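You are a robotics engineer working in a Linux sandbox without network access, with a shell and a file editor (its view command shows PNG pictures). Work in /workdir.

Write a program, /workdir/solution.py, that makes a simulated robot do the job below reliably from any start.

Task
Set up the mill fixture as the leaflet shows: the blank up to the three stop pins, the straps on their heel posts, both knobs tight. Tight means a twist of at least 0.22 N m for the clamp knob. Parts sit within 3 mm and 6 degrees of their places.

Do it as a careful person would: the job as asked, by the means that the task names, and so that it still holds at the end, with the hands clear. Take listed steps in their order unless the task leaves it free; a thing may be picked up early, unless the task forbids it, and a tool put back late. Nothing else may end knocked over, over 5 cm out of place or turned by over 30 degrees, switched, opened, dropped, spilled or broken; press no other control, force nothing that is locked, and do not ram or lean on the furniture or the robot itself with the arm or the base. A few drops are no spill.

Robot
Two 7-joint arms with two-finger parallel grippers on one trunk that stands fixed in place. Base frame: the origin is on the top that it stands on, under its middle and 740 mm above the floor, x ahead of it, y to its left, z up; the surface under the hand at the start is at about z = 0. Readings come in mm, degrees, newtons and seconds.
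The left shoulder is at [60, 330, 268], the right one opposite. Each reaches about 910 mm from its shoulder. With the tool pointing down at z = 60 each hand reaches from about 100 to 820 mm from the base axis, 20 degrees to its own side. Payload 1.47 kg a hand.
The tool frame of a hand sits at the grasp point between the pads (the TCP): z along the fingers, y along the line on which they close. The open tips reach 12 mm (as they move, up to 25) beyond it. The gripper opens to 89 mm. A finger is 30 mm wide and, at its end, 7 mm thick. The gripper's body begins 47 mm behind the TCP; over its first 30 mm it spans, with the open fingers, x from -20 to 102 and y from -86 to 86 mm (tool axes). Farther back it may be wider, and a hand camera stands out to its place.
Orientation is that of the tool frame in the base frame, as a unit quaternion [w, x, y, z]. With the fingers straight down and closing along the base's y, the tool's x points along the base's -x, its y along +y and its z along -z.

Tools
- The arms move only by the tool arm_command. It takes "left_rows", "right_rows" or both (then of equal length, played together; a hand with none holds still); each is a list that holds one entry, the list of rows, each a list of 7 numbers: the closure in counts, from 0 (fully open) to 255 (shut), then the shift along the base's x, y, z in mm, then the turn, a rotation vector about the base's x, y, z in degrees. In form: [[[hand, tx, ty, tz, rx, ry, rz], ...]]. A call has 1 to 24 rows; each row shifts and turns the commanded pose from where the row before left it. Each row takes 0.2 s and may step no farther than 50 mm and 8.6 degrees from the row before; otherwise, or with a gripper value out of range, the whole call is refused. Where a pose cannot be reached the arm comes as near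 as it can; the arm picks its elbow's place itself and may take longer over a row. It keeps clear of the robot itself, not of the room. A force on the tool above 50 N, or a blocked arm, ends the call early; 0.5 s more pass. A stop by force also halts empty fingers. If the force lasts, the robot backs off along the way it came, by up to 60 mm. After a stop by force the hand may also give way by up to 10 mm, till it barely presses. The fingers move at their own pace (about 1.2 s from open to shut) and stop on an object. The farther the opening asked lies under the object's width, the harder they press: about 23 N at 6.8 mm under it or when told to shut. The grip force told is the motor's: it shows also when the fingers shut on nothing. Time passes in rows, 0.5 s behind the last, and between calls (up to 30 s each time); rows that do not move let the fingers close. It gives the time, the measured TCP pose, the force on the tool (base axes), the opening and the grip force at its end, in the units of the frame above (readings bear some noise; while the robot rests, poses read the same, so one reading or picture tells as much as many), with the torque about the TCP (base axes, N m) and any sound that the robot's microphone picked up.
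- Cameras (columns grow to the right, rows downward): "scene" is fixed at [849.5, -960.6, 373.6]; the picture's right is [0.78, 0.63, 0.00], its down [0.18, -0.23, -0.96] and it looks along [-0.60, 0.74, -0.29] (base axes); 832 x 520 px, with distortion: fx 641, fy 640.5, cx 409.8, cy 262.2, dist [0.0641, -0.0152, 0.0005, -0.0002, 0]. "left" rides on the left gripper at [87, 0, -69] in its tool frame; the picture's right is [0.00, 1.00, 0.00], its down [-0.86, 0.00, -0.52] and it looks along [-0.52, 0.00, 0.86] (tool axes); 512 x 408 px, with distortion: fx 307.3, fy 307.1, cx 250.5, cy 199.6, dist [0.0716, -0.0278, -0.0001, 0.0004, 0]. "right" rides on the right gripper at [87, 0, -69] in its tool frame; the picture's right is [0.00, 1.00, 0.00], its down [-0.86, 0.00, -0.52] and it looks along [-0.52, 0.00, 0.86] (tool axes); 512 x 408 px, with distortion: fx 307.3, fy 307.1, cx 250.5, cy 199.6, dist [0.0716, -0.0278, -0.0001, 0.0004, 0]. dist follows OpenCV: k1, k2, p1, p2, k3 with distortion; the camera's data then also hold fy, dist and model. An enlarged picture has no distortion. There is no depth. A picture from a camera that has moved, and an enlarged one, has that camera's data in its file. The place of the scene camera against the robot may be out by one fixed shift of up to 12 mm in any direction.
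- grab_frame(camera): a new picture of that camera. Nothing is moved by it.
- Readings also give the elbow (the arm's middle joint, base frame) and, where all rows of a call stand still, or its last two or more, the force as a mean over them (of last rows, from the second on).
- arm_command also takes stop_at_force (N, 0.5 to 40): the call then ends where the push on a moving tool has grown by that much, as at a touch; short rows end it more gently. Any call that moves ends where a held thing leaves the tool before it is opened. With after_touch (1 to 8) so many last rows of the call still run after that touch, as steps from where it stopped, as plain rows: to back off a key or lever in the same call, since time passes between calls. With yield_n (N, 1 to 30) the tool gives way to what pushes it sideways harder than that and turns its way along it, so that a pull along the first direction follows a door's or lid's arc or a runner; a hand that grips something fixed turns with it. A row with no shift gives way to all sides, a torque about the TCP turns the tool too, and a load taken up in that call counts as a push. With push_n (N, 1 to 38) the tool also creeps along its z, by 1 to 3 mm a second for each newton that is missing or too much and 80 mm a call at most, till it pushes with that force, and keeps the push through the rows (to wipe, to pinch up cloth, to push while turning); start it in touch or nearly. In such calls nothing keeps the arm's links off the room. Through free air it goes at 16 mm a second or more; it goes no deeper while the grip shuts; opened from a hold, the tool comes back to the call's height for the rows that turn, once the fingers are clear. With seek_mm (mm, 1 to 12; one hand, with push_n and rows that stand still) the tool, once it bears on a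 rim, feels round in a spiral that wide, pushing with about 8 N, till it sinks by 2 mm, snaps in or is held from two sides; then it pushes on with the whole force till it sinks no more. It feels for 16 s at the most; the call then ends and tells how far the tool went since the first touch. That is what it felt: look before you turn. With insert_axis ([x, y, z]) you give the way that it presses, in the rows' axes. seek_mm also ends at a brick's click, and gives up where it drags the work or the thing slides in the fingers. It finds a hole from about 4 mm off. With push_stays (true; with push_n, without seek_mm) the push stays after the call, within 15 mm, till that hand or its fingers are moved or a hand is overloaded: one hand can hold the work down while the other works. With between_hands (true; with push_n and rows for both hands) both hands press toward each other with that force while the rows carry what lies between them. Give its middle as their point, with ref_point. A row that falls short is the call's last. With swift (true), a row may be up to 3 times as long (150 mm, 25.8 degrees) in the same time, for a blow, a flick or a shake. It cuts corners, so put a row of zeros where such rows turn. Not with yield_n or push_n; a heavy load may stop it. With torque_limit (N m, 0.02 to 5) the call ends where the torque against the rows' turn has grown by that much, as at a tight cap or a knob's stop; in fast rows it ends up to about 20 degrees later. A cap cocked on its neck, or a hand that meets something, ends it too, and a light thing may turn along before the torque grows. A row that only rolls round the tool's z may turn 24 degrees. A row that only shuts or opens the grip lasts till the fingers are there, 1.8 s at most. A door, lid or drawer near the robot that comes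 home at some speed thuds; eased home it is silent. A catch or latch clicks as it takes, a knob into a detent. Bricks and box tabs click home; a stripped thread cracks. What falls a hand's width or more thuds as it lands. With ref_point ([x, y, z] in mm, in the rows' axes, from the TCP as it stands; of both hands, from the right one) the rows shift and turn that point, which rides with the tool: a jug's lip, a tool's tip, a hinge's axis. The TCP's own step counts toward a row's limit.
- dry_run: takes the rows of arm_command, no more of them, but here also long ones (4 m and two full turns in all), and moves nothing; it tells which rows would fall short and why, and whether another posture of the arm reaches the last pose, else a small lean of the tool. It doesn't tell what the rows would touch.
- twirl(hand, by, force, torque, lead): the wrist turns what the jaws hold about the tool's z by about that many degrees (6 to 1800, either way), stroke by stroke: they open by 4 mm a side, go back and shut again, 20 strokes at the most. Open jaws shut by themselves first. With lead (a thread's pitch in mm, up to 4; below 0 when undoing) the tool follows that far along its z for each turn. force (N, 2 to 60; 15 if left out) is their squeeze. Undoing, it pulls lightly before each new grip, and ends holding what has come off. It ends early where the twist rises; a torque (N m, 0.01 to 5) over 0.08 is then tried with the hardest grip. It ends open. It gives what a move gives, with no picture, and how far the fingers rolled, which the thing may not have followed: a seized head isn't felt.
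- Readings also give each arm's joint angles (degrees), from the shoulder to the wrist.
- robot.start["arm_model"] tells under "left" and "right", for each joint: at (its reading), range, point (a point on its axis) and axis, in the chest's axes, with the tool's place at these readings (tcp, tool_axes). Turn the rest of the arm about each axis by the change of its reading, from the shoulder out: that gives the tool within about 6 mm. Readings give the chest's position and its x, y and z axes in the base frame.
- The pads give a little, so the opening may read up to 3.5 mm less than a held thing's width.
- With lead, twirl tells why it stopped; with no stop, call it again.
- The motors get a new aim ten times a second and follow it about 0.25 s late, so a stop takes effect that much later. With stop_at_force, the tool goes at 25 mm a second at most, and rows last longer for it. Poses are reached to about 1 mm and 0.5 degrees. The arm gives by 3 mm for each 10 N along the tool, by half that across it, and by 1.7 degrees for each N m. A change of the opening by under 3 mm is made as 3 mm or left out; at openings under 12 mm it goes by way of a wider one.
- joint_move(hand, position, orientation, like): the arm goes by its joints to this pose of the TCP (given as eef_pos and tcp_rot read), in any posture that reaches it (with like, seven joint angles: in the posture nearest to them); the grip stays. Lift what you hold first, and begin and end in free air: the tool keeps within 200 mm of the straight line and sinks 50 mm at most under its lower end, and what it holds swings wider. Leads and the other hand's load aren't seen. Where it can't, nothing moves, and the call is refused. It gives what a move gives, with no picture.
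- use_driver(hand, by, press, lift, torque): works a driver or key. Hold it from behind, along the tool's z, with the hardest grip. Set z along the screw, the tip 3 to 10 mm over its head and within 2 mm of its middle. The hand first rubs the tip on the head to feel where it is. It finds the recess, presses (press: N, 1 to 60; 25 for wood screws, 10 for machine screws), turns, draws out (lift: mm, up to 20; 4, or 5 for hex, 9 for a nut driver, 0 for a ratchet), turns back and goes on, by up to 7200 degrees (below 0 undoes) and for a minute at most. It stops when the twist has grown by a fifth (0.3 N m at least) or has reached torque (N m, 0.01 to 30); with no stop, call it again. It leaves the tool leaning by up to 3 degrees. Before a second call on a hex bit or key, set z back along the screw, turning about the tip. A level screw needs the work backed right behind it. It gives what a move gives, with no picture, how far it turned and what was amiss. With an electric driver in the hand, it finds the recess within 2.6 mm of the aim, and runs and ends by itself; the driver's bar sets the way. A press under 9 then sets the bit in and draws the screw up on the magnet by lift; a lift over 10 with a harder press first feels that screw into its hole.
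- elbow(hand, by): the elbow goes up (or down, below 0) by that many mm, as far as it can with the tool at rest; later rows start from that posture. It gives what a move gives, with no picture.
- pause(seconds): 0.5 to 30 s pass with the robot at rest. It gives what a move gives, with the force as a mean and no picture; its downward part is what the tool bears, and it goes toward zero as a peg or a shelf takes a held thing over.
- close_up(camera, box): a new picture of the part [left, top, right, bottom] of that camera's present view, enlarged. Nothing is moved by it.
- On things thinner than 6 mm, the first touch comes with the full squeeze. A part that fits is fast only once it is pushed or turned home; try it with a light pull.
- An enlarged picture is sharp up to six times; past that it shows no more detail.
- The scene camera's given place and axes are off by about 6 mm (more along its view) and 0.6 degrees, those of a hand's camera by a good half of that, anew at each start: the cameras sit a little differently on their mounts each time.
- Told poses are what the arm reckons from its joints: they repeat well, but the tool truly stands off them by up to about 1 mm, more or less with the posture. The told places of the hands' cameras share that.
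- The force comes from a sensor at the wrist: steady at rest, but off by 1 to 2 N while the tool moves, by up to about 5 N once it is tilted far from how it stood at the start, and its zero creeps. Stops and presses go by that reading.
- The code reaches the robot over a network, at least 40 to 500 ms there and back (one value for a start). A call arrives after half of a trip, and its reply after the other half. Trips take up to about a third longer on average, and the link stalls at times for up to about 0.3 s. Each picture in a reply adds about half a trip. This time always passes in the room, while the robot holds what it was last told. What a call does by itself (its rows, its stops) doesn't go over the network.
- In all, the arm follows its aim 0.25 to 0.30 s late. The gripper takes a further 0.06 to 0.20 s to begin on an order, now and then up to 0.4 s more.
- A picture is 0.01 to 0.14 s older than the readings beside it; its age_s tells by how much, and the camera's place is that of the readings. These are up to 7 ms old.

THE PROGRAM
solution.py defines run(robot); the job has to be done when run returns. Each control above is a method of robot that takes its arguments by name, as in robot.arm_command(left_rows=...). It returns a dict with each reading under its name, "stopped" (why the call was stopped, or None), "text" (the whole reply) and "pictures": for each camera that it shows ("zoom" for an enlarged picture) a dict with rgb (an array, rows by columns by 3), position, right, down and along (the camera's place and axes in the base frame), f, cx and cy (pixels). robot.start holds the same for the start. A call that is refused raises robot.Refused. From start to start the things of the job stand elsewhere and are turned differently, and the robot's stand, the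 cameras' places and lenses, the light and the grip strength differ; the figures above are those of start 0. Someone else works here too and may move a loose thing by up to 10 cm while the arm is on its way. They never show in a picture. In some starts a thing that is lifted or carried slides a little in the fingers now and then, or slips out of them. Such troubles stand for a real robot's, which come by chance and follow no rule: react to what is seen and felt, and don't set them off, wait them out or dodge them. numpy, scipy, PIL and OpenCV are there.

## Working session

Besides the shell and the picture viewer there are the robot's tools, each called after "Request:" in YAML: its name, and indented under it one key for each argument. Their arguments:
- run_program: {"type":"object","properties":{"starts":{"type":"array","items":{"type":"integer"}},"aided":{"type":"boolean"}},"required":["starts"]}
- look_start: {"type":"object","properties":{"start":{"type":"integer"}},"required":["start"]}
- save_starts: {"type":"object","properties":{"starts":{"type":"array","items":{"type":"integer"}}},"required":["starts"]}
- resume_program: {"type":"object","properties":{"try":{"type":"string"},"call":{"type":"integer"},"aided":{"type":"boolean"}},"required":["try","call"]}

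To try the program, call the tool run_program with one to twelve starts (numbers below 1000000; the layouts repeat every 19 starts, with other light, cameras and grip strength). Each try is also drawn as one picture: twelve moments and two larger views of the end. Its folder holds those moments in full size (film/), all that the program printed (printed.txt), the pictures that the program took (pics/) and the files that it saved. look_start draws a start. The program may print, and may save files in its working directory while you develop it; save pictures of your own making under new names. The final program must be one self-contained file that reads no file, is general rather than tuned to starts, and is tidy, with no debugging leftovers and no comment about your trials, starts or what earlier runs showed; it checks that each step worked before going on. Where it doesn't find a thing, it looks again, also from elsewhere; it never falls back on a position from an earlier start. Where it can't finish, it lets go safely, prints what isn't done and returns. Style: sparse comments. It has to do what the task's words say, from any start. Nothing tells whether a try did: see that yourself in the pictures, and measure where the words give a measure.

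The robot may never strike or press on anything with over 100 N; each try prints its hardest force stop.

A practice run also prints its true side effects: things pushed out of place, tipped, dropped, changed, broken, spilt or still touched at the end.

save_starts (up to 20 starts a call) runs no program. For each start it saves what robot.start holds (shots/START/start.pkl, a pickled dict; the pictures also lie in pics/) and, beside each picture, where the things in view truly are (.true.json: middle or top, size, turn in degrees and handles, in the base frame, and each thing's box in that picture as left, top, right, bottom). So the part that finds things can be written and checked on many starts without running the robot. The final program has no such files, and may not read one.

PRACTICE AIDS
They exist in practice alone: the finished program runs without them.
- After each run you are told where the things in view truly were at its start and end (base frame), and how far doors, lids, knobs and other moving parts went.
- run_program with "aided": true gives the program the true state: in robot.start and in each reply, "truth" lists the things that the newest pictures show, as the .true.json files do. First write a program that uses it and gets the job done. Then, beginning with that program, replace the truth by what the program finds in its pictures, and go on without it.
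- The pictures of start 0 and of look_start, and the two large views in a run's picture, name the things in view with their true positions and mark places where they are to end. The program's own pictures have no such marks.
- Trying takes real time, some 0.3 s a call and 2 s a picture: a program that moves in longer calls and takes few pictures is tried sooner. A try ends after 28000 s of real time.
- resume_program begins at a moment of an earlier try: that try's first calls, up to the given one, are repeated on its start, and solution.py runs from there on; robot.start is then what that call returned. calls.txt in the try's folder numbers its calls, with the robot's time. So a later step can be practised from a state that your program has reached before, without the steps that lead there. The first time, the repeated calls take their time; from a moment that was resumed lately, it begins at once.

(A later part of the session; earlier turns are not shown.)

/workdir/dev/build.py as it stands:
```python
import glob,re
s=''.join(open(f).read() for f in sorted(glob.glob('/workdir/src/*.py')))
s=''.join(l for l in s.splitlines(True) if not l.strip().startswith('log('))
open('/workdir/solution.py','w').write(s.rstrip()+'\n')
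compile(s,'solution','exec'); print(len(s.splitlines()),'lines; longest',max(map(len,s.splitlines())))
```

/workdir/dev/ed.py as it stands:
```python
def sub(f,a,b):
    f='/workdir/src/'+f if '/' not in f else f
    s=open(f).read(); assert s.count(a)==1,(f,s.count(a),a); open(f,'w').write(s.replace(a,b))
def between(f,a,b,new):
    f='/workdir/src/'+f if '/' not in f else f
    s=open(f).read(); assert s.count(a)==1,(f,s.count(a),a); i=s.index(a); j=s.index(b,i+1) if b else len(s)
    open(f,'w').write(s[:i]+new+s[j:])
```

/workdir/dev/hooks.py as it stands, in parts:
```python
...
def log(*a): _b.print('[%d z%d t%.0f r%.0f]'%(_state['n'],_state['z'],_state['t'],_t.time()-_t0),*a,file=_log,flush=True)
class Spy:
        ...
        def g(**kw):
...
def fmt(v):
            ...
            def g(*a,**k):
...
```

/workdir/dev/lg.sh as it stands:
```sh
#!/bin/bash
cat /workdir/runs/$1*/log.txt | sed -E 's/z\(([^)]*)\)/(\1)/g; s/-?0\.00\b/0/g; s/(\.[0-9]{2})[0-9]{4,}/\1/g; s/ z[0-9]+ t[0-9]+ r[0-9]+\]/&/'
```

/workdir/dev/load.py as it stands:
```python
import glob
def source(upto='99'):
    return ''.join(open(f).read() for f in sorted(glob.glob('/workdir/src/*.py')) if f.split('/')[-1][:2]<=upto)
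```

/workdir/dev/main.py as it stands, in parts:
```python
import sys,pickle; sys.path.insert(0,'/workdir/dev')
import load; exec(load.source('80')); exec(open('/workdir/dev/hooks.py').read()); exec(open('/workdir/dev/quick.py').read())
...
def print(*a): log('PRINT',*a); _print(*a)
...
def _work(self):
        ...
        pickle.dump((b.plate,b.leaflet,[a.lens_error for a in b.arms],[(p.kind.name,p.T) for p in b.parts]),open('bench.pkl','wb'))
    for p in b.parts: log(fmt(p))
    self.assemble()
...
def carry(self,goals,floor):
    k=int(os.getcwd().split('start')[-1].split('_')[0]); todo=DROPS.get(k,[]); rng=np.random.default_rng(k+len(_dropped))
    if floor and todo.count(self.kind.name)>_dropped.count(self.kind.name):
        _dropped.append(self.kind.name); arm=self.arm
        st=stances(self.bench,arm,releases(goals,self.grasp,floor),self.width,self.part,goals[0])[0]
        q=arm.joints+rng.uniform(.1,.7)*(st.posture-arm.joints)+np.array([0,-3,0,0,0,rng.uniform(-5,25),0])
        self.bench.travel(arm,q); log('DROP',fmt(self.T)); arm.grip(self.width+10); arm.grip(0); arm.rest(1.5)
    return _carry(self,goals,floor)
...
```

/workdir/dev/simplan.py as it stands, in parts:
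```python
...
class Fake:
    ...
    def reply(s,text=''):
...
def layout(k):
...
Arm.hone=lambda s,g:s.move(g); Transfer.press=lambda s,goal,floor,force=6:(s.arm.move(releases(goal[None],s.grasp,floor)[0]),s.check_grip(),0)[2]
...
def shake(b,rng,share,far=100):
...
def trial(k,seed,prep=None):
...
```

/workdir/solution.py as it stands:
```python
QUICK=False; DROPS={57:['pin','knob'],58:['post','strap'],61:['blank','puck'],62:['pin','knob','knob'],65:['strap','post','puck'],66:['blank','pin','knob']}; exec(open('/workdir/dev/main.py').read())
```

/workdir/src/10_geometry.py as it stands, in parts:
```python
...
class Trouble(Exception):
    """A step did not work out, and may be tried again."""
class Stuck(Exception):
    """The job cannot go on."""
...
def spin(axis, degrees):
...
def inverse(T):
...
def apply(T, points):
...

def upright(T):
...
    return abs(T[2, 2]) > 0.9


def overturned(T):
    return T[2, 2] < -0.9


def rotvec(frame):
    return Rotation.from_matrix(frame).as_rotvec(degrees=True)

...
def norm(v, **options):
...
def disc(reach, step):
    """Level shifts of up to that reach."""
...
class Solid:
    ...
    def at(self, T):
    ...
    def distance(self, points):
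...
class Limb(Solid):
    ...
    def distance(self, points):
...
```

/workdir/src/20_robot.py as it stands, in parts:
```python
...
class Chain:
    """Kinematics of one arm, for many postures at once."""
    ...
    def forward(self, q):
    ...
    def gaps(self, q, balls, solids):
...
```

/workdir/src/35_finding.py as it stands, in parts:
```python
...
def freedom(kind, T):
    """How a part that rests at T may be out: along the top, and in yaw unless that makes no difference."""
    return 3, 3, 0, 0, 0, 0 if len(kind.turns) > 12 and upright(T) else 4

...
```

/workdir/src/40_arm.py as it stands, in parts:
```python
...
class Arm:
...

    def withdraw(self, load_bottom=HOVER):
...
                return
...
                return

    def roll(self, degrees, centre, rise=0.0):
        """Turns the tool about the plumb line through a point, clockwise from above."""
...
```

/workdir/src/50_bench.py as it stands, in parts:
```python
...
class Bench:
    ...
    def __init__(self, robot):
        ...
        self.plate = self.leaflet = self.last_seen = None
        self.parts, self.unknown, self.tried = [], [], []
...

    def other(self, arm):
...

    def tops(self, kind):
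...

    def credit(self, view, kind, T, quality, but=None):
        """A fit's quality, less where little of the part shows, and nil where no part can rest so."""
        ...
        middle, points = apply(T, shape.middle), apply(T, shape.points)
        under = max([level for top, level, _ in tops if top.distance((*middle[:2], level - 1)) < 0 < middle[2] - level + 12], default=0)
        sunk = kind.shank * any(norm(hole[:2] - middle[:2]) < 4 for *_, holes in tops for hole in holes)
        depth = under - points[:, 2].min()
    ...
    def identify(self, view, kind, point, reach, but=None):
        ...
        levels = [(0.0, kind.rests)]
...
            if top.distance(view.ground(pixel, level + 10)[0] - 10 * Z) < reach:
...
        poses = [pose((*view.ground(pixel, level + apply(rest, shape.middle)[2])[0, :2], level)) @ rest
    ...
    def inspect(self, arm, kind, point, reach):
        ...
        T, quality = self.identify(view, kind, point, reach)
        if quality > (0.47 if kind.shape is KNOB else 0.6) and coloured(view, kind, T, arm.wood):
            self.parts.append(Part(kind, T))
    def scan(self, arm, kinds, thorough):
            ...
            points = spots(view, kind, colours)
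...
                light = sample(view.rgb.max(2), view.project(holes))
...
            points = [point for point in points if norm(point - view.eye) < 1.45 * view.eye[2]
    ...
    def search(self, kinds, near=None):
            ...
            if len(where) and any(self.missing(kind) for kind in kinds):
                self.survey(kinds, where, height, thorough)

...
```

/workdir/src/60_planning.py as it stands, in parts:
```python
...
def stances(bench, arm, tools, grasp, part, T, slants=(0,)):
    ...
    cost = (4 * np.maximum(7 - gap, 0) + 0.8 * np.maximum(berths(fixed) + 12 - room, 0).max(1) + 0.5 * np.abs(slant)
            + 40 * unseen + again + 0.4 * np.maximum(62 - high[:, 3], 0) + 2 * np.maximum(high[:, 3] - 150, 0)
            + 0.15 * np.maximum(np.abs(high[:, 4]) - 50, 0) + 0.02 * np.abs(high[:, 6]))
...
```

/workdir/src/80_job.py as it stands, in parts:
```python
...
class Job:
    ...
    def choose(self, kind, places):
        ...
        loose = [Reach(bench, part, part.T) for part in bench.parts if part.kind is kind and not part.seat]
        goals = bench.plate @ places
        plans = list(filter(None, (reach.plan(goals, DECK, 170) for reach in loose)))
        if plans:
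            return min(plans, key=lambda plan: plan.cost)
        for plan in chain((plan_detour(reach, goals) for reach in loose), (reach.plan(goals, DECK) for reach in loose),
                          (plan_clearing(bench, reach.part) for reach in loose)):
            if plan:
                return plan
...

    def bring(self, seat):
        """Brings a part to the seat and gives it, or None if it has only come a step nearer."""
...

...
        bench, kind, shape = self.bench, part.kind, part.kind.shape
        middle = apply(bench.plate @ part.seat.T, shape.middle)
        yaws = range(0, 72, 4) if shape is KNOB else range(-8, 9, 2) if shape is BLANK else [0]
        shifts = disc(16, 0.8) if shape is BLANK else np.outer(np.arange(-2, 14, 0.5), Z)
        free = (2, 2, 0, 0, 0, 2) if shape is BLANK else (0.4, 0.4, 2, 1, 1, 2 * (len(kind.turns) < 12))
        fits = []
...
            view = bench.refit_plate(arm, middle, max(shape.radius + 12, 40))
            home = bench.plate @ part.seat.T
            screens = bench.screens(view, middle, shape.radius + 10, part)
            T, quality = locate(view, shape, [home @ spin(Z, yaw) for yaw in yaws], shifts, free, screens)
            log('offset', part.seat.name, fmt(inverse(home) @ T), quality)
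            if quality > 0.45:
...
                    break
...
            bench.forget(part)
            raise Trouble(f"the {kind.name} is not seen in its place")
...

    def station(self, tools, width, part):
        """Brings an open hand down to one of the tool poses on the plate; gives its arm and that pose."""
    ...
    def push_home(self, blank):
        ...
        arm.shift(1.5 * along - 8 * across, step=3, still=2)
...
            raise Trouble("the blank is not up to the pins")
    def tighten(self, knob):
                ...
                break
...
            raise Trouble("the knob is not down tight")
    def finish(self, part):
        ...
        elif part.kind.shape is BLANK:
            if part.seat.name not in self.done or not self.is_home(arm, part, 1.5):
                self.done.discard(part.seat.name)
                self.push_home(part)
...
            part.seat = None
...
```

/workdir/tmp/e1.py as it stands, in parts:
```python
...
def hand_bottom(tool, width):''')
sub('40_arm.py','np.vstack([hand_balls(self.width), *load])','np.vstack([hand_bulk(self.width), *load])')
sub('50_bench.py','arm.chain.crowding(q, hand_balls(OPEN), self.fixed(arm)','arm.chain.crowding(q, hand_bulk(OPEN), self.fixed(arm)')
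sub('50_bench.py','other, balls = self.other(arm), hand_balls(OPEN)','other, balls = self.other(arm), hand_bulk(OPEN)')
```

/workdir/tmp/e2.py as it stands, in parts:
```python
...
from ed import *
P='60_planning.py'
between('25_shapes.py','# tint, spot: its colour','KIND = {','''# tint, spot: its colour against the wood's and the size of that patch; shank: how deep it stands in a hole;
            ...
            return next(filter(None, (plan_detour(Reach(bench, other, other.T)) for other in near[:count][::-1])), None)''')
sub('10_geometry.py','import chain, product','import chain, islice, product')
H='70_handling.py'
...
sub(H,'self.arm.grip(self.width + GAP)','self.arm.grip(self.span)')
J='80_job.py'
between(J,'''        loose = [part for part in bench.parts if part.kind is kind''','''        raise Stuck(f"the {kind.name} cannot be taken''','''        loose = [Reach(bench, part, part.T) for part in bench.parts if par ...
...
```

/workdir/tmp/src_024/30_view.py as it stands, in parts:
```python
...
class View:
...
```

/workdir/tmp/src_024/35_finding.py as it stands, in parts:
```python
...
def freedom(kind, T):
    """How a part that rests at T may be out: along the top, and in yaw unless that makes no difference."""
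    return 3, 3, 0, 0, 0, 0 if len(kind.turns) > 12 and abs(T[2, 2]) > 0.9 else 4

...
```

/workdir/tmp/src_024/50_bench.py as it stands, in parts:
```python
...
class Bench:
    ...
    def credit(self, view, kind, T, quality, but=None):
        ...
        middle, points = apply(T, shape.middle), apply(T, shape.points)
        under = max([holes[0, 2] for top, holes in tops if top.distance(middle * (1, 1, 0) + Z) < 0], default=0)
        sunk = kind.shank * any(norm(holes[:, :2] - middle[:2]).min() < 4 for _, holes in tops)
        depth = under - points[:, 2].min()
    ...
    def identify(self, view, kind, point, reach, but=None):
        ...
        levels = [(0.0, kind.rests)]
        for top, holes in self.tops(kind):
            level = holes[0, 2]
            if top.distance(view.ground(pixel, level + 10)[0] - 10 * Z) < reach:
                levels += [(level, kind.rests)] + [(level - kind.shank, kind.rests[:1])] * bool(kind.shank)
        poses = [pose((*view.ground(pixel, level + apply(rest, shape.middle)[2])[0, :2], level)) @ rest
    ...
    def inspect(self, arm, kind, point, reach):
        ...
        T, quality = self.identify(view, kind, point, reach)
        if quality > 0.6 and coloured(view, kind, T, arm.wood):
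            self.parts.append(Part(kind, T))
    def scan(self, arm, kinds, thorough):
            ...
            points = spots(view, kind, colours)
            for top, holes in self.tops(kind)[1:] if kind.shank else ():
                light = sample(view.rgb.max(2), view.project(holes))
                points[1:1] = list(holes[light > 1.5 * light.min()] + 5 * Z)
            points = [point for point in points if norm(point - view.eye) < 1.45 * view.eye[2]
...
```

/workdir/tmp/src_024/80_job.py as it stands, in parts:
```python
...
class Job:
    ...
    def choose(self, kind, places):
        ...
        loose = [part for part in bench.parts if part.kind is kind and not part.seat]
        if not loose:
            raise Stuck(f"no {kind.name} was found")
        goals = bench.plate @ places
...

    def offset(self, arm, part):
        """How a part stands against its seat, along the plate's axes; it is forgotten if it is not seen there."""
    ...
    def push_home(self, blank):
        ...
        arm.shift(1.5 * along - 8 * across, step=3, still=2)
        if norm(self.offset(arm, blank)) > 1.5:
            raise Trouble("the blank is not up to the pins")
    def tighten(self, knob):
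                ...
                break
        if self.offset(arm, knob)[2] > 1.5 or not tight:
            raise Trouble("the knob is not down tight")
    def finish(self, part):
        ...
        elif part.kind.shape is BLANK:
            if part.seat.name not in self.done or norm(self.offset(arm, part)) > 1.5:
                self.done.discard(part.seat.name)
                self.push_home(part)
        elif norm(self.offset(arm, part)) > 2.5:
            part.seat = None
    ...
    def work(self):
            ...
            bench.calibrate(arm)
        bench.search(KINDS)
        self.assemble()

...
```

```bash
cd /workdir; cat > tmp/e3.py <<'E'
import sys; sys.path.insert(0,'/workdir/dev')
from ed import *
J='80_job.py'; B='50_bench.py'; P='60_planning.py'
between(J,'    def offset(self, arm, part):','    def station(','''    def is_home(self, arm, part, slack):
        """Whether a part stands at its seat; a doubt is settled from other sides. It is forgotten if it is not seen."""
        bench, kind, shape = self.bench, part.kind, part.kind.shape
        middle = apply(bench.plate @ part.seat.T, shape.middle)
        yaws = range(0, 72, 4) if shape is KNOB else range(-8, 9, 2) if shape is BLANK else [0]
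        shifts = disc(16, 0.8) if shape is BLANK else np.outer(np.arange(-2, 14, 0.5), Z)
        free = (2, 2, 0, 0, 0, 2) if shape is BLANK else (0.4, 0.4, 2, 1, 1, 2 * (len(kind.turns) < 12))
        fits = []
        for _ in chain([None], bench.circle(arm, middle, 4)):
            view = bench.refit_plate(arm, middle, max(shape.radius + 12, 40))
            home = bench.plate @ part.seat.T
            screens = bench.screens(view, middle, shape.radius + 10, part)
            T, quality = locate(view, shape, [home @ spin(Z, yaw) for yaw in yaws], shifts, free, screens)
            log('offset', part.seat.name, fmt(inverse(home) @ T), quality)
            if quality > 0.45:
                fits.append((norm(T[:3, 3] - home[:3, 3]), T))
                if fits[0][0] < slack or len(fits) == 3:
                    break
        if not fits:
            bench.forget(part)
            raise Trouble(f"the {kind.name} is not seen in its place")
        miss, part.T = sorted(fits, key=lambda fit: fit[0])[(len(fits) - 1) // 2]
        return miss < slack

''')
sub(J,'if norm(self.offset(arm, blank)) > 1.5:','if not self.is_home(arm, blank, 1.5):')
sub(J,'if self.offset(arm, knob)[2] > 1.5 or not tight:','if not (self.is_home(arm, knob, 1.8) and tight):')
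sub(J,'or norm(self.offset(arm, part)) > 1.5:','or not self.is_home(arm, part, 1.5):')
sub(J,'elif norm(self.offset(arm, part)) > 2.5:','elif not self.is_home(arm, part, 2.5):')
between(J,'''        if not loose:
            raise Stuck''','''    def bring(''','''        goals = bench.plate @ places
        plans = list(filter(None, (reach.plan(goals, DECK, 170) for reach in loose)))
        if plans:
            return min(plans, key=lambda plan: plan.cost)
        for plan in chain((plan_detour(reach, goals) for reach in loose), (reach.plan(goals, DECK) for reach in loose),
                          (plan_clearing(bench, reach.part) for reach in loose)):
            if plan:
                return plan
        if bench.surveys > 2:
            raise Stuck(f"the {kind.name} cannot be taken where it lies" if loose else f"no {kind.name} was found")
        bench.take_stock()
        return self.choose(kind, places)

''')
sub(J,'''        bench.search(KINDS)
''','''        bench.take_stock()
''')
sub(B,'''        self.parts, self.unknown, self.tried = [], [], []
''','''        self.parts, self.unknown, self.tried = [], [], []
        self.surveys = 0
''')
open('/workdir/src/'+B,'r').read()
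sub(B,'''                self.survey(kinds, where, height, thorough)
''','''                self.survey(kinds, where, height, thorough)

    def take_stock(self):
        """Finds all the loose things anew."""
        self.parts = [part for part in self.parts if part.seat]
        self.surveys += 1
        self.search(KINDS)
''')
between(B,'    def tops(self, kind):','    def credit(','''    def tops(self, kind):
        """What a part may lie on: the solid, its level, and the places of the holes that it may stand in."""
        bodies = [(PLATE.solids[0].at(self.plate), PIN_HOLES + POST_HOLES)]
        bodies += [(part.solids[0], RACK_HOLES * (part.kind.shape is RACK)) for part in self.parts
                   if part.kind.shape in (RACK, BLANK, STRAP) and upright(part.T)]
        return [(top, top.T[2, 3] + top.half[2], apply(top.T, np.insert(np.reshape(holes, (-1, 2)), 2, top.half[2], 1)))
                for top, holes in bodies if kind.shape is not RACK]

''')
sub(B,'''max([holes[0, 2] for top, holes in tops if top.distance(middle * (1, 1, 0) + Z) < 0], default=0)''',
 '''max([level for top, level, _ in tops if top.distance((*middle[:2], level - 1)) < 0 < middle[2] - level + 12], default=0)''')
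sub(B,'''any(norm(holes[:, :2] - middle[:2]).min() < 4 for _, holes in tops)''','''any(norm(hole[:2] - middle[:2]) < 4 for *_, holes in tops for hole in holes)''')
sub(B,'''        for top, holes in self.tops(kind):
            level = holes[0, 2]
            if top.distance(view.ground(pixel, level + 10)[0] - 10 * Z) < reach:
                levels += [(level, kind.rests)] + [(level - kind.shank, kind.rests[:1])] * bool(kind.shank)''','''        for top, level, holes in self.tops(kind):
            if top.distance(view.ground(pixel, level + 10)[0] - 10 * Z) < reach:
                levels += [(level, kind.rests)] + [(level - kind.shank, kind.rests[:1])] * bool(kind.shank and len(holes))''')
sub(B,'''            for top, holes in self.tops(kind)[1:] if kind.shank else ():
                light = sample(view.rgb.max(2), view.project(holes))
                points[1:1] = list(holes[light > 1.5 * light.min()] + 5 * Z)''','''            for *_, holes in self.tops(kind)[1:] if kind.shank else ():
                light = sample(view.rgb.max(2), view.project(holes))
                points[1:1] = list(holes[light > 1.5 * light.min(initial=255)] + 5 * Z)''')
sub(B,'if quality > 0.6 and coloured(','if quality > (0.47 if kind.shape is KNOB else 0.6) and coloured(')
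# upright moves up to the geometry
sub(P,'''def upright(T):
    return abs(T[2, 2]) > 0.9


def overturned(T):
    return T[2, 2] < -0.9


''','')
sub('10_geometry.py','''def rotvec(frame):''','''def upright(T):
    """Whether its z is plumb, either way up."""
    return abs(T[2, 2]) > 0.9


def overturned(T):
    return T[2, 2] < -0.9


def rotvec(frame):''')
sub('35_finding.py','and abs(T[2, 2]) > 0.9 else 4','and upright(T) else 4')
sub(P,'+ 0.4 * np.maximum(62 - high[:, 3], 0)','+ 0.4 * np.maximum(62 - high[:, 3], 0) + 2 * np.maximum(high[:, 3] - 150, 0)')
between('40_arm.py','    def withdraw(','    def roll(','''    def withdraw(self, load_bottom=HOVER):
        """Lifts the hand back the way it came down, or else outwards, clear of all that may lie on the bench."""
        level = self.tool[2, 3] + HOVER - min(hand_bottom(self.tool, self.width), load_bottom)
        outwards = [(self.tool[:3, 3] - origin) * (1, 1, 0) for origin in (self.chain.shoulder, 0)]
        for way in [self.way] + [Z + 0.7 * line / norm(line) for line in outwards]:
            if level - self.tool[2, 3] < 10 or self.shift((level - self.tool[2, 3]) * way, step=20):
                return
            if "out of reach" not in self.reply["text"]:
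                return

''')
E
python3 tmp/e3.py; sed -i 's/Job.offset=lambda s,a,p:np.zeros(3)/Job.is_home=lambda s,a,p,k:True/; s/^Bench.search=lambda s,\*a:None/Bench.search=lambda s,*a:None; Bench.take_stock=lambda s:setattr(s,"surveys",9)/' dev/simplan.py; sed -i 's/b.search(KINDS)/b.take_stock()/' dev/main.py; grep -n "def sample" -A7 src/30_view.py; cd tmp; python3 k1.py | grep -v free; (timeout 560 python3 ../dev/simplan.py "range(0,10)" "[0]" > d0.txt 2>&1 &  timeout 560 python3 ../dev/simplan.py "range(10,19)" "[0]" > d1.txt 2>&1; wait); cat d0.txt d1.txt | cut -c1-220
```

```text
62:def sample(image, pixels):
63-    """The image's values at pixel places of any shape."""
64-    places = np.asarray(pixels, np.float32).reshape(-1, 2)
65-    rows = len(places) // 1024 + 1
66-    values = cv2.remap(image, np.resize(places, (rows, 1024, 2)), None, cv2.INTER_LINEAR)
67-    return values.reshape(-1, *image.shape[2:])[:len(places)].reshape(*np.shape(pixels)[:-1], *image.shape[2:])
68-
69-
153 <410.9 -388.7 16.1 y119.8 z(0.50 -0.87 0.00)> 0.5384331058884414
156 <410.5 -388.9 16.1 y119.7 z(0.50 -0.87 0.00)> 0.5964412089829523
227 <154.8 -25.9 7.0 y-100.7 z(0.15 0.80 0.58)> 0.6374697612366782
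230 <153.4 -26.6 7.0 y-100.8 z(0.15 0.80 0.58)> 0.7213865748328016
0 0 t59 swing 2314 (5, 'joint', 6) 
1 0 t41 swing 1836 (6, 'line', 2) 
2 0 t32 swing 1807 (9, 'line', 2) 
3 0 t37 swing 1746 (22, 'joint', 7) pin:aside214; pin:128
4 0 t38 swing 1811 (21, 'line', 2) 
5 0 t47 swing 1200 (21, 'line', 4) 
6 0 t40 swing 2232 (2, 'line', 4) 
7 0 t28 swing 2059 (20, 'joint', 4) pin:aside148; pin:143; post:97
8 0 t37 swing 1860 (21, 'line', 10) knob:110
9 0 t47 swing 2050 (10, 'line', 2) 
10 0 t63 swing 2915 (3, 'line', 2) 
11 0 t59 swing 1788 (7, 'line', 2) strap:155
12 0 t50 swing 2081 (20, 'joint', 7) 
13 0 t105 swing 3725 (2, 'joint', 24) strap 2: the arm found no way to the strap; strap:122
14 0 t104 swing 2322 (9, 'joint', 6) 
15 0 t79 swing 2706 (7, 'line', 10) 
16 0 t29 swing 1517 (28, 'line', 10) 
17 0 t43 swing 2780 (14, 'line', 10) strap:103
```

```bash
cd /workdir/tmp; cat > dbg6.py <<'E'
import sys; A=sys.argv[1:]; sys.argv=['x']
exec(open('/workdir/dev/simplan.py').read())
for k in (3,7):
    P,L,parts=layout(k); _b.print(k,[fmt(p) for p in parts if p.kind.name in('pin','post','rack')])
_r=Chain.route
def route(s,a,g,balls,solids):
    p=_r(s,a,g,balls,solids)
    if p is None:
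        e=s.gaps(np.array([a,g]),balls,solids)
        _b.print('noroute',s.shoulder[1],a.round(),g.round(),[(round(x.min()),int(x.argmin()),solids[x.argmin()].half.round().tolist() if x.argmin()<len(solids) else 'own') for x in e],len(solids),s.forward(g)[0][0][:3,3].round())
    return p
Chain.route=route
trial(int(A[0]),0)
E
python3 dbg6.py 13 | cut -c1-420 & python3 ../dev/simplan.py "[18]" "[0]"; wait
```

```text
18 0 t40 swing 1173 (40, 'joint', 7) 
3 ['pin<489.0 347.8 7.0 y47.2 z(0.68 0.73 0.00)>', 'pin<445.7 493.5 0.0 y0.0 z(0.00 0.00 1.00)>', 'pin<387.3 465.3 0.0 y0.0 z(0.00 0.00 1.00)>', 'rack<634.5 368.0 0.0 y44.9 z(0.00 0.00 1.00)>', 'post<724.5 592.9 0.0 y0.0 z(0.00 0.00 1.00)>', 'post<698.3 264.9 0.0 y0.0 z(0.00 0.00 1.00)>']
7 ['pin<317.3 284.7 0.0 y-0.1 z(0.00 0.00 1.00)>', 'pin<550.0 249.3 7.0 y-41.4 z(0.75 -0.66 0.00)>', 'post<584.0 441.1 0.0 y-5.7 z(0.00 0.00 1.00)>', 'pin<464.3 361.3 0.0 y0.1 z(0.00 0.00 1.00)>', 'rack<699.3 299.0 0.0 y44.4 z(0.00 0.00 1.00)>', 'post<698.1 370.0 9.0 y135.4 z(-0.71 0.70 0.00)>']
noroute 329.8 [-120.   12.    0.   78.    0.   90.    0.] [79. 61. -0. 39.  0. 80. 19.] [(78, 28, 'own'), (20, 14, [74.0, 74.0, 85.0])] 28 [ 198. -366.  131.]
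noroute 329.8 [  0. -50.   0. 132.   0.  98.   0.] [79. 61. -0. 39.  0. 80. 19.] [(78, 28, 'own'), (20, 14, [74.0, 74.0, 85.0])] 28 [ 198. -366.  131.]
13 0 t100 swing 3725 (2, 'joint', 24) strap 2: the arm found no way to the strap; strap:122
```

```bash
cd /workdir; python3 - <<'E'
import sys; sys.path.insert(0,'/workdir/dev')
from ed import *
sub('/workdir/dev/main.py',"rng.uniform(.1,.7)","rng.uniform(0,.6)")
sub('/workdir/dev/main.py',"arm.grip(0); arm.rest(1.5)","arm.grip(0); arm.rest(1.5); self.check_grip()")
sub('/workdir/dev/main.py',"default_rng(k+len(_dropped))","default_rng(k+len(_dropped)+globals().get('SEED',0))")
sub('/workdir/dev/main.py',"    for p in b.parts: log(fmt(p))","    b.surveys=1\n    for p in b.parts: log(fmt(p))")
E
cat > dev/brief.sh <<'E'
#!/bin/bash
/workdir/dev/lg.sh $1 | grep -E "left the tool|DROP|PRINT|search|take |set_down|put_aside|out of reach|above 50|force on" | sed -E 's/ z[0-9]+ t([0-9]+) r[0-9]+\]/ t\1]/; s/\.[0-9]\b//g; s/ -> None//; s/arr\([0-9, ]*\)//' | cut -c1-${2:-170}
E
chmod +x dev/brief.sh
echo "QUICK=True; SEED=100; DROPS={57:['pin','pin','post','strap','knob'],58:['pin','blank','strap','knob','puck'],61:['pin','post','strap','knob','puck'],62:['pin','post','post','knob','knob'],65:['pin','pin','strap','strap','knob'],66:['blank','pin','post','knob','puck']}; exec(open('/workdir/dev/main.py').read())" > solution.py
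```

```text
(no output)
```

Request:
run_program:
  starts: [57,58,61,62,65,66]

```text
start 57: the program crashed; ended at 81 s after 35 calls; force stops 0; side effects: none; picture: runs/025_start57/film.png
truly, at the start (base frame, mm): stop pin middle [117.0, -92.0, 16.0], turned -146.0 degrees; stop pin middle [71.0, -158.0, 16.0], turned 77.0 degrees; heel post middle [400.0, -114.0, 23.0], turned -160.0 degrees; aluminium blank middle [236.0, -390.0, 13.0], turned 51.0 degrees; strap clamp middle [381.0, -454.0, 5.0], turned 87.0 degrees; strap clamp middle [568.0, -464.0, 5.0], turned -36.0 degrees; height puck middle [26.0, -126.0, 19.0], turned -139.0 degrees; clamp knob middle [507.0, -516.0, 12.0], turned -124.0 degrees; clamp knob middle [638.0, -334.0, 12.0], turned 65.0 degrees; pin rack middle [267.0, -72.0, 11.0], turned -45.0 degrees; fixture leaflet middle [627.0, -99.0, 133.0], turned -43.0 degrees
truly, at the end (base frame, mm): stop pin middle [117.0, -92.0, 16.0], turned -146.0 degrees; stop pin middle [71.0, -158.0, 16.0], turned 77.0 degrees; stop pin middle [326.0, 8.0, 16.0], turned -124.0 degrees; heel post middle [400.0, -114.0, 23.0], turned -160.0 degrees; heel post middle [205.0, -159.0, 23.0], turned -27.0 degrees; aluminium blank middle [236.0, -390.0, 13.0], turned 51.0 degrees; strap clamp middle [381.0, -454.0, 5.0], turned 87.0 degrees; strap clamp middle [568.0, -464.0, 5.0], turned -36.0 degrees; height puck middle [26.0, -126.0, 19.0], turned -139.0 degrees; clamp knob middle [507.0, -516.0, 12.0], turned -124.0 degrees; clamp knob middle [638.0, -334.0, 12.0], turned 65.0 degrees; pin rack middle [267.0, -72.0, 11.0], turned -45.0 degrees; fixture leaflet middle [627.0, -99.0, 133.0], turned -43.0 degrees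; reel of wire middle [232.0, 402.0, 22.0], turned -35.0 degrees
Traceback (most recent call last):
  File "<string>", line 37, in run
  File "<string>", line 1731, in run
  File "<string>", line 24, in _work
  File "<string>", line 1723, in assemble
  File "<string>", line 43, in g
  File "<string>", line 1699, in fill
  File "<string>", line 1586, in bring
  File "<string>", line 32, in carry
  File "<string>", line 1243, in stances
AttributeError: 'int' object has no attribute 'width'

start 58: the program crashed; ended at 62 s after 33 calls; force stops 0; side effects: none; picture: runs/025_start58/film.png
truly, at the start (base frame, mm): stop pin middle [651.0, 370.0, 16.0], turned 120.0 degrees; stop pin middle [352.0, 547.0, 16.0], turned -52.0 degrees; stop pin middle [677.0, 387.0, 16.0], turned -129.0 degrees; heel post middle [598.0, 514.0, 23.0], turned 149.0 degrees; heel post middle [530.0, 231.0, 23.0], turned -37.0 degrees; aluminium blank middle [679.0, 273.0, 13.0], turned -65.0 degrees; strap clamp middle [379.0, 78.0, 5.0], turned 20.0 degrees; strap clamp middle [76.0, 92.0, 5.0], turned -133.0 degrees; height puck middle [566.0, 253.0, 19.0], turned 103.0 degrees; clamp knob middle [88.0, -87.0, 12.0], turned -107.0 degrees; fixture leaflet middle [513.0, -23.0, 133.0], turned -133.0 degrees; pin rack middle [564.0, 369.0, 11.0], turned -135.0 degrees
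truly, at the end (base frame, mm): stop pin middle [651.0, 370.0, 16.0], turned 120.0 degrees; stop pin middle [276.0, 8.0, 16.0], turned -143.0 degrees; stop pin middle [677.0, 387.0, 16.0], turned -129.0 degrees; heel post middle [598.0, 514.0, 23.0], turned 149.0 degrees; heel post middle [530.0, 231.0, 23.0], turned -37.0 degrees; aluminium blank middle [679.0, 273.0, 13.0], turned -65.0 degrees; strap clamp middle [379.0, 78.0, 5.0], turned 20.0 degrees; strap clamp middle [76.0, 92.0, 5.0], turned -133.0 degrees; height puck middle [566.0, 253.0, 19.0], turned 103.0 degrees; clamp knob middle [175.0, 43.0, 12.0], turned -74.0 degrees; clamp knob middle [88.0, -87.0, 12.0], turned -107.0 degrees; fixture leaflet middle [513.0, -23.0, 133.0], turned -133.0 degrees; spares carton middle [161.0, -486.0, 30.0], turned -137.0 degrees
Traceback (most recent call last):
  File "<string>", line 37, in run
  File "<string>", line 1731, in run
  File "<string>", line 24, in _work
  File "<string>", line 1723, in assemble
  File "<string>", line 43, in g
  File "<string>", line 1699, in fill
  File "<string>", line 1586, in bring
  File "<string>", line 32, in carry
  File "<string>", line 1243, in stances
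AttributeError: 'int' object has no attribute 'width'

start 61: the program crashed; ended at 65 s after 32 calls; force stops 0; side effects: none; picture: runs/025_start61/film.png
truly, at the start (base frame, mm): stop pin middle [808.0, 432.0, 16.0], turned 8.0 degrees; stop pin middle [635.0, 247.0, 16.0], turned 8.0 degrees; stop pin middle [452.0, 110.0, 16.0], turned 0.0 degrees; heel post middle [336.0, 78.0, 23.0], turned -21.0 degrees; heel post middle [510.0, 146.0, 23.0], turned 44.0 degrees; aluminium blank middle [466.0, 571.0, 13.0], turned -81.0 degrees; strap clamp middle [243.0, 53.0, 5.0], turned -135.0 degrees; strap clamp middle [83.0, 92.0, 5.0], turned -10.0 degrees; height puck middle [296.0, 270.0, 19.0], turned -165.0 degrees; clamp knob middle [306.0, 10.0, 12.0], turned -94.0 degrees; clamp knob middle [194.0, 119.0, 12.0], turned 132.0 degrees; fixture leaflet middle [512.0, -36.0, 133.0], turned -133.0 degrees; pin rack middle [635.0, 369.0, 11.0], turned -135.0 degrees
truly, at the end (base frame, mm): stop pin middle [808.0, 432.0, 16.0], turned 8.0 degrees; stop pin middle [239.0, -63.0, 16.0], turned -37.0 degrees; heel post middle [336.0, 78.0, 23.0], turned -21.0 degrees; heel post middle [510.0, 146.0, 23.0], turned 44.0 degrees; aluminium blank middle [466.0, 571.0, 13.0], turned -81.0 degrees; strap clamp middle [243.0, 53.0, 5.0], turned -135.0 degrees; strap clamp middle [83.0, 92.0, 5.0], turned -10.0 degrees; height puck middle [296.0, 270.0, 19.0], turned -165.0 degrees; clamp knob middle [306.0, 10.0, 12.0], turned -94.0 degrees; clamp knob middle [194.0, 119.0, 12.0], turned 132.0 degrees; fixture leaflet middle [512.0, -36.0, 133.0], turned -133.0 degrees; spares carton middle [232.0, -486.0, 30.0], turned -137.0 degrees
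Traceback (most recent call last):
  File "<string>", line 37, in run
  File "<string>", line 1731, in run
  File "<string>", line 24, in _work
  File "<string>", line 1723, in assemble
  File "<string>", line 43, in g
  File "<string>", line 1699, in fill
  File "<string>", line 1586, in bring
  File "<string>", line 32, in carry
  File "<string>", line 1243, in stances
AttributeError: 'int' object has no attribute 'width'

start 62: the program crashed; ended at 82 s after 35 calls; force stops 0; side effects: none; picture: runs/025_start62/film.png
truly, at the start (base frame, mm): stop pin middle [241.0, -67.0, 16.0], turned 172.0 degrees; stop pin middle [421.0, -4.0, 16.0], turned 160.0 degrees; heel post middle [537.0, -103.0, 23.0], turned -53.0 degrees; heel post middle [311.0, 88.0, 23.0], turned -161.0 degrees; aluminium blank middle [359.0, -359.0, 13.0], turned 85.0 degrees; strap clamp middle [643.0, -289.0, 5.0], turned -119.0 degrees; strap clamp middle [606.0, -201.0, 5.0], turned -28.0 degrees; height puck middle [462.0, -72.0, 19.0], turned -30.0 degrees; clamp knob middle [412.0, -100.0, 12.0], turned 115.0 degrees; clamp knob middle [508.0, -519.0, 12.0], turned 40.0 degrees; fixture leaflet middle [625.0, -4.0, 133.0], turned -46.0 degrees; pin rack middle [267.0, -1.0, 11.0], turned -45.0 degrees
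truly, at the end (base frame, mm): stop pin middle [241.0, -67.0, 16.0], turned 172.0 degrees; stop pin middle [421.0, -4.0, 16.0], turned 160.0 degrees; stop pin middle [133.0, -43.0, 16.0], turned -140.0 degrees; heel post middle [537.0, -103.0, 23.0], turned -53.0 degrees; heel post middle [311.0, 88.0, 23.0], turned -161.0 degrees; aluminium blank middle [359.0, -359.0, 13.0], turned 85.0 degrees; strap clamp middle [643.0, -289.0, 5.0], turned -119.0 degrees; strap clamp middle [606.0, -201.0, 5.0], turned -28.0 degrees; height puck middle [462.0, -72.0, 19.0], turned -30.0 degrees; clamp knob middle [412.0, -100.0, 12.0], turned 115.0 degrees; clamp knob middle [508.0, -519.0, 12.0], turned 40.0 degrees; pin rack middle [267.0, -1.0, 11.0], turned -45.0 degrees
Traceback (most recent call last):
  File "<string>", line 37, in run
  File "<string>", line 1731, in run
  File "<string>", line 24, in _work
  File "<string>", line 1723, in assemble
  File "<string>", line 43, in g
  File "<string>", line 1699, in fill
  File "<string>", line 1586, in bring
  File "<string>", line 32, in carry
  File "<string>", line 1243, in stances
AttributeError: 'int' object has no attribute 'width'

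start 65: the program crashed; ended at 76 s after 33 calls; force stops 0; side effects: none; picture: runs/025_start65/film.png
truly, at the start (base frame, mm): stop pin middle [636.0, 221.0, 16.0], turned 155.0 degrees; stop pin middle [453.0, 66.0, 16.0], turned -95.0 degrees; stop pin middle [392.0, 337.0, 16.0], turned 157.0 degrees; heel post middle [709.0, 552.0, 23.0], turned -12.0 degrees; heel post middle [710.0, 336.0, 23.0], turned 62.0 degrees; aluminium blank middle [554.0, 429.0, 13.0], turned 173.0 degrees; strap clamp middle [151.0, -104.0, 5.0], turned -12.0 degrees; strap clamp middle [349.0, 16.0, 5.0], turned -58.0 degrees; height puck middle [475.0, 537.0, 19.0], turned 137.0 degrees; clamp knob middle [190.0, 269.0, 12.0], turned -7.0 degrees; clamp knob middle [244.0, 114.0, 12.0], turned -134.0 degrees; fixture leaflet middle [568.0, -30.0, 133.0], turned -135.0 degrees; pin rack middle [635.0, 369.0, 11.0], turned -135.0 degrees
truly, at the end (base frame, mm): stop pin middle [218.0, -6.0, 16.0], turned 111.0 degrees; stop pin middle [453.0, 66.0, 16.0], turned -95.0 degrees; stop pin middle [392.0, 337.0, 16.0], turned 157.0 degrees; heel post middle [709.0, 552.0, 23.0], turned -12.0 degrees; heel post middle [710.0, 336.0, 23.0], turned 62.0 degrees; aluminium blank middle [554.0, 429.0, 13.0], turned 173.0 degrees; strap clamp middle [151.0, -104.0, 5.0], turned -12.0 degrees; strap clamp middle [349.0, 16.0, 5.0], turned -58.0 degrees; height puck middle [475.0, 537.0, 19.0], turned 137.0 degrees; clamp knob middle [190.0, 269.0, 12.0], turned -7.0 degrees; clamp knob middle [244.0, 114.0, 12.0], turned -134.0 degrees; fixture leaflet middle [568.0, -30.0, 133.0], turned -135.0 degrees; spares carton middle [232.0, -486.0, 30.0],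 turned -137.0 degrees
Traceback (most recent call last):
  File "<string>", line 37, in run
  File "<string>", line 1731, in run
  File "<string>", line 24, in _work
  File "<string>", line 1723, in assemble
  File "<string>", line 43, in g
  File "<string>", line 1699, in fill
  File "<string>", line 1586, in bring
  File "<string>", line 32, in carry
  File "<string>", line 1243, in stances
AttributeError: 'int' object has no attribute 'width'

start 66: the program crashed; ended at 66 s after 31 calls; force stops 0; side effects: none; picture: runs/025_start66/film.png
truly, at the start (base frame, mm): stop pin middle [477.0, 442.0, 16.0], turned -174.0 degrees; stop pin middle [684.0, 296.0, 16.0], turned -120.0 degrees; stop pin middle [495.0, 358.0, 16.0], turned 68.0 degrees; heel post middle [317.0, 361.0, 23.0], turned 125.0 degrees; heel post middle [454.0, 110.0, 23.0], turned -87.0 degrees; aluminium blank middle [416.0, 39.0, 13.0], turned 12.0 degrees; strap clamp middle [276.0, 251.0, 5.0], turned 173.0 degrees; strap clamp middle [131.0, 29.0, 5.0], turned 104.0 degrees; height puck middle [367.0, 387.0, 19.0], turned -73.0 degrees; clamp knob middle [190.0, -80.0, 12.0], turned 114.0 degrees; clamp knob middle [54.0, -108.0, 12.0], turned 21.0 degrees; fixture leaflet middle [591.0, -47.0, 133.0], turned -129.0 degrees; pin rack middle [564.0, 298.0, 11.0], turned -135.0 degrees
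truly, at the end (base frame, mm): stop pin middle [309.0, -62.0, 16.0], turned 120.0 degrees; stop pin middle [684.0, 296.0, 16.0], turned -120.0 degrees; stop pin middle [495.0, 358.0, 16.0], turned 68.0 degrees; heel post middle [317.0, 361.0, 23.0], turned 125.0 degrees; heel post middle [454.0, 110.0, 23.0], turned -87.0 degrees; aluminium blank middle [416.0, 39.0, 13.0], turned 12.0 degrees; strap clamp middle [276.0, 251.0, 5.0], turned 173.0 degrees; strap clamp middle [131.0, 29.0, 5.0], turned 104.0 degrees; height puck middle [367.0, 387.0, 19.0], turned -73.0 degrees; clamp knob middle [190.0, -80.0, 12.0], turned 114.0 degrees; clamp knob middle [54.0, -108.0, 12.0], turned 21.0 degrees; fixture leaflet middle [591.0, -47.0, 133.0], turned -129.0 degrees; spares carton middle [161.0, -557.0, 30.0], turned -137.0 degrees
Traceback (most recent call last):
  File "<string>", line 37, in run
  File "<string>", line 1731, in run
  File "<string>", line 24, in _work
  File "<string>", line 1723, in assemble
  File "<string>", line 43, in g
  File "<string>", line 1699, in fill
  File "<string>", line 1586, in bring
  File "<string>", line 32, in carry
  File "<string>", line 1243, in stances
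AttributeError: 'int' object has no attribute 'width'
```

```bash
cd /workdir; sed -i 's/releases(goals,self.grasp,floor),self.width,/releases(goals,self.grasp,floor),self.grasp,/' dev/main.py; python3 dev/build.py; python3 -m pyflakes solution.py 2>&1 | head; grep -n "plan_transfer\|within_reach\|picks(\|\.offset(" src/* dev/main.py dev/quick.py dev/hooks.py; echo "QUICK=True; SEED=100; DROPS={57:['pin','pin','post','strap','knob'],58:['pin','blank','strap','knob','puck'],61:['pin','post','strap','knob','puck'],62:['pin','post','post','knob','knob'],65:['pin','pin','strap','strap','knob'],66:['blank','pin','post','knob','puck']}; exec(open('/workdir/dev/main.py').read())" > solution.py
```

```text
1727 lines; longest 136
python3.13: No module named pyflakes
```

Request:
run_program:
  starts: [58,62]

```text
start 58: the program ran to its end; ended at 2305 s after 1264 calls; force stops 0; side effects: none; picture: runs/026_start58/film.png
truly, at the start (base frame, mm): stop pin middle [651.0, 370.0, 16.0], turned 120.0 degrees; stop pin middle [352.0, 547.0, 16.0], turned -52.0 degrees; stop pin middle [677.0, 387.0, 16.0], turned -129.0 degrees; heel post middle [598.0, 514.0, 23.0], turned 149.0 degrees; heel post middle [530.0, 231.0, 23.0], turned -37.0 degrees; aluminium blank middle [679.0, 273.0, 13.0], turned -65.0 degrees; strap clamp middle [379.0, 78.0, 5.0], turned 20.0 degrees; strap clamp middle [76.0, 92.0, 5.0], turned -133.0 degrees; height puck middle [566.0, 253.0, 19.0], turned 103.0 degrees; clamp knob middle [88.0, -87.0, 12.0], turned -107.0 degrees; fixture leaflet middle [513.0, -23.0, 133.0], turned -133.0 degrees; pin rack middle [564.0, 369.0, 11.0], turned -135.0 degrees
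truly, at the end (base frame, mm): stop pin middle [380.0, 217.0, 23.0], turned 22.0 degrees; stop pin middle [349.0, 185.0, 23.0], turned -179.0 degrees; stop pin middle [379.0, 254.0, 23.0], turned 90.0 degrees; heel post middle [410.0, 285.0, 30.0], turned 180.0 degrees; heel post middle [281.0, 156.0, 30.0], turned 47.0 degrees; aluminium blank middle [335.0, 229.0, 47.0], turned -135.0 degrees; strap clamp middle [252.0, 94.0, 5.0], turned -91.0 degrees; strap clamp middle [392.0, 267.0, 47.0], turned 45.0 degrees; height puck middle [586.0, 255.0, 19.0], turned 98.0 degrees; clamp knob middle [175.0, 43.0, 12.0], turned -74.0 degrees; clamp knob middle [88.0, -87.0, 12.0], turned -107.0 degrees; spares carton middle [161.0, -486.0, 30.0], turned -137.0 degrees
stop pin 1: the pin is not in the fingers
blank: the blank is not in the fingers
heel post 2: the post is no longer there
heel post 2: the puck is no longer there
heel post 2: the fingers met something beside the post
heel post 2: the fingers met something beside the post
heel post 2: the fingers met something beside the post
heel post 2: the fingers met something beside the post
strap 1: the strap is not in the fingers
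strap 1: the strap is not in the fingers
blank: the blank is not seen in its place
blank: the blank cannot be brought to its place
there is no room to set the blank down
there is no room to set the blank down
there is no room to set the blank down
there is no room to set the blank down
blank: the blank is no longer there
blank: the arm found no way to the blank
blank: the blank is no longer there
blank: the arm found no way to the blank
blank: the arm found no way to the blank
blank: the arm found no way to the blank
blank: the blank is no longer there
blank: the arm found no way to the blank
blank: the arm found no way to the blank
blank: the arm found no way to the blank
blank: the blank is no longer there
blank: the arm found no way to the blank
blank: the arm found no way to the blank
blank: the blank is no longer there
gave up on the blank
Not done: knob 1, knob 2, height puck

start 62: the program ran to its end; ended at 2173 s after 1018 calls; force stops 0; side effects: none; picture: runs/026_start62/film.png
truly, at the start (base frame, mm): stop pin middle [241.0, -67.0, 16.0], turned 172.0 degrees; stop pin middle [421.0, -4.0, 16.0], turned 160.0 degrees; heel post middle [537.0, -103.0, 23.0], turned -53.0 degrees; heel post middle [311.0, 88.0, 23.0], turned -161.0 degrees; aluminium blank middle [359.0, -359.0, 13.0], turned 85.0 degrees; strap clamp middle [643.0, -289.0, 5.0], turned -119.0 degrees; strap clamp middle [606.0, -201.0, 5.0], turned -28.0 degrees; height puck middle [462.0, -72.0, 19.0], turned -30.0 degrees; clamp knob middle [412.0, -100.0, 12.0], turned 115.0 degrees; clamp knob middle [508.0, -519.0, 12.0], turned 40.0 degrees; fixture leaflet middle [625.0, -4.0, 133.0], turned -46.0 degrees; pin rack middle [267.0, -1.0, 11.0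], turned -45.0 degrees
truly, at the end (base frame, mm): stop pin middle [451.0, -217.0, 23.0], turned -68.0 degrees; stop pin middle [420.0, -185.0, 23.0], turned -90.0 degrees; heel post middle [480.0, -285.0, 30.0], turned 19.0 degrees; heel post middle [351.0, -156.0, 30.0], turned 11.0 degrees; aluminium blank middle [416.0, -219.0, 33.0], turned 135.0 degrees; strap clamp middle [369.0, -173.0, 50.0], turned 135.0 degrees; strap clamp middle [463.0, -267.0, 50.0], turned -45.0 degrees; height puck middle [412.0, -276.0, 23.0], turned 15.0 degrees; clamp knob middle [371.0, -174.0, 66.0], turned 82.0 degrees; clamp knob middle [460.0, -267.0, 66.0], turned -129.0 degrees; pin rack middle [267.0, -1.0, 11.0], turned -45.0 degrees; fixture leaflet middle [626.0, -3.0, 133.0], turned -46.0 degrees; reel of wire middle [232.0, 472.0, 22.0], turned -35.0 degrees
stop pin 1: the pin is not in the fingers
stop pin 2: the pin is not in the fingers
stop pin 3: the pin is not seen in its place
heel post 1: the post is not in the fingers
heel post 1: the post is not in the fingers
heel post 1: the post does not go home
heel post 2: the post is no longer there
strap 2: the strap is no longer there
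knob 1: the knob is not in the fingers
knob 1: the knob is not in the fingers
The fixture is set up.
```

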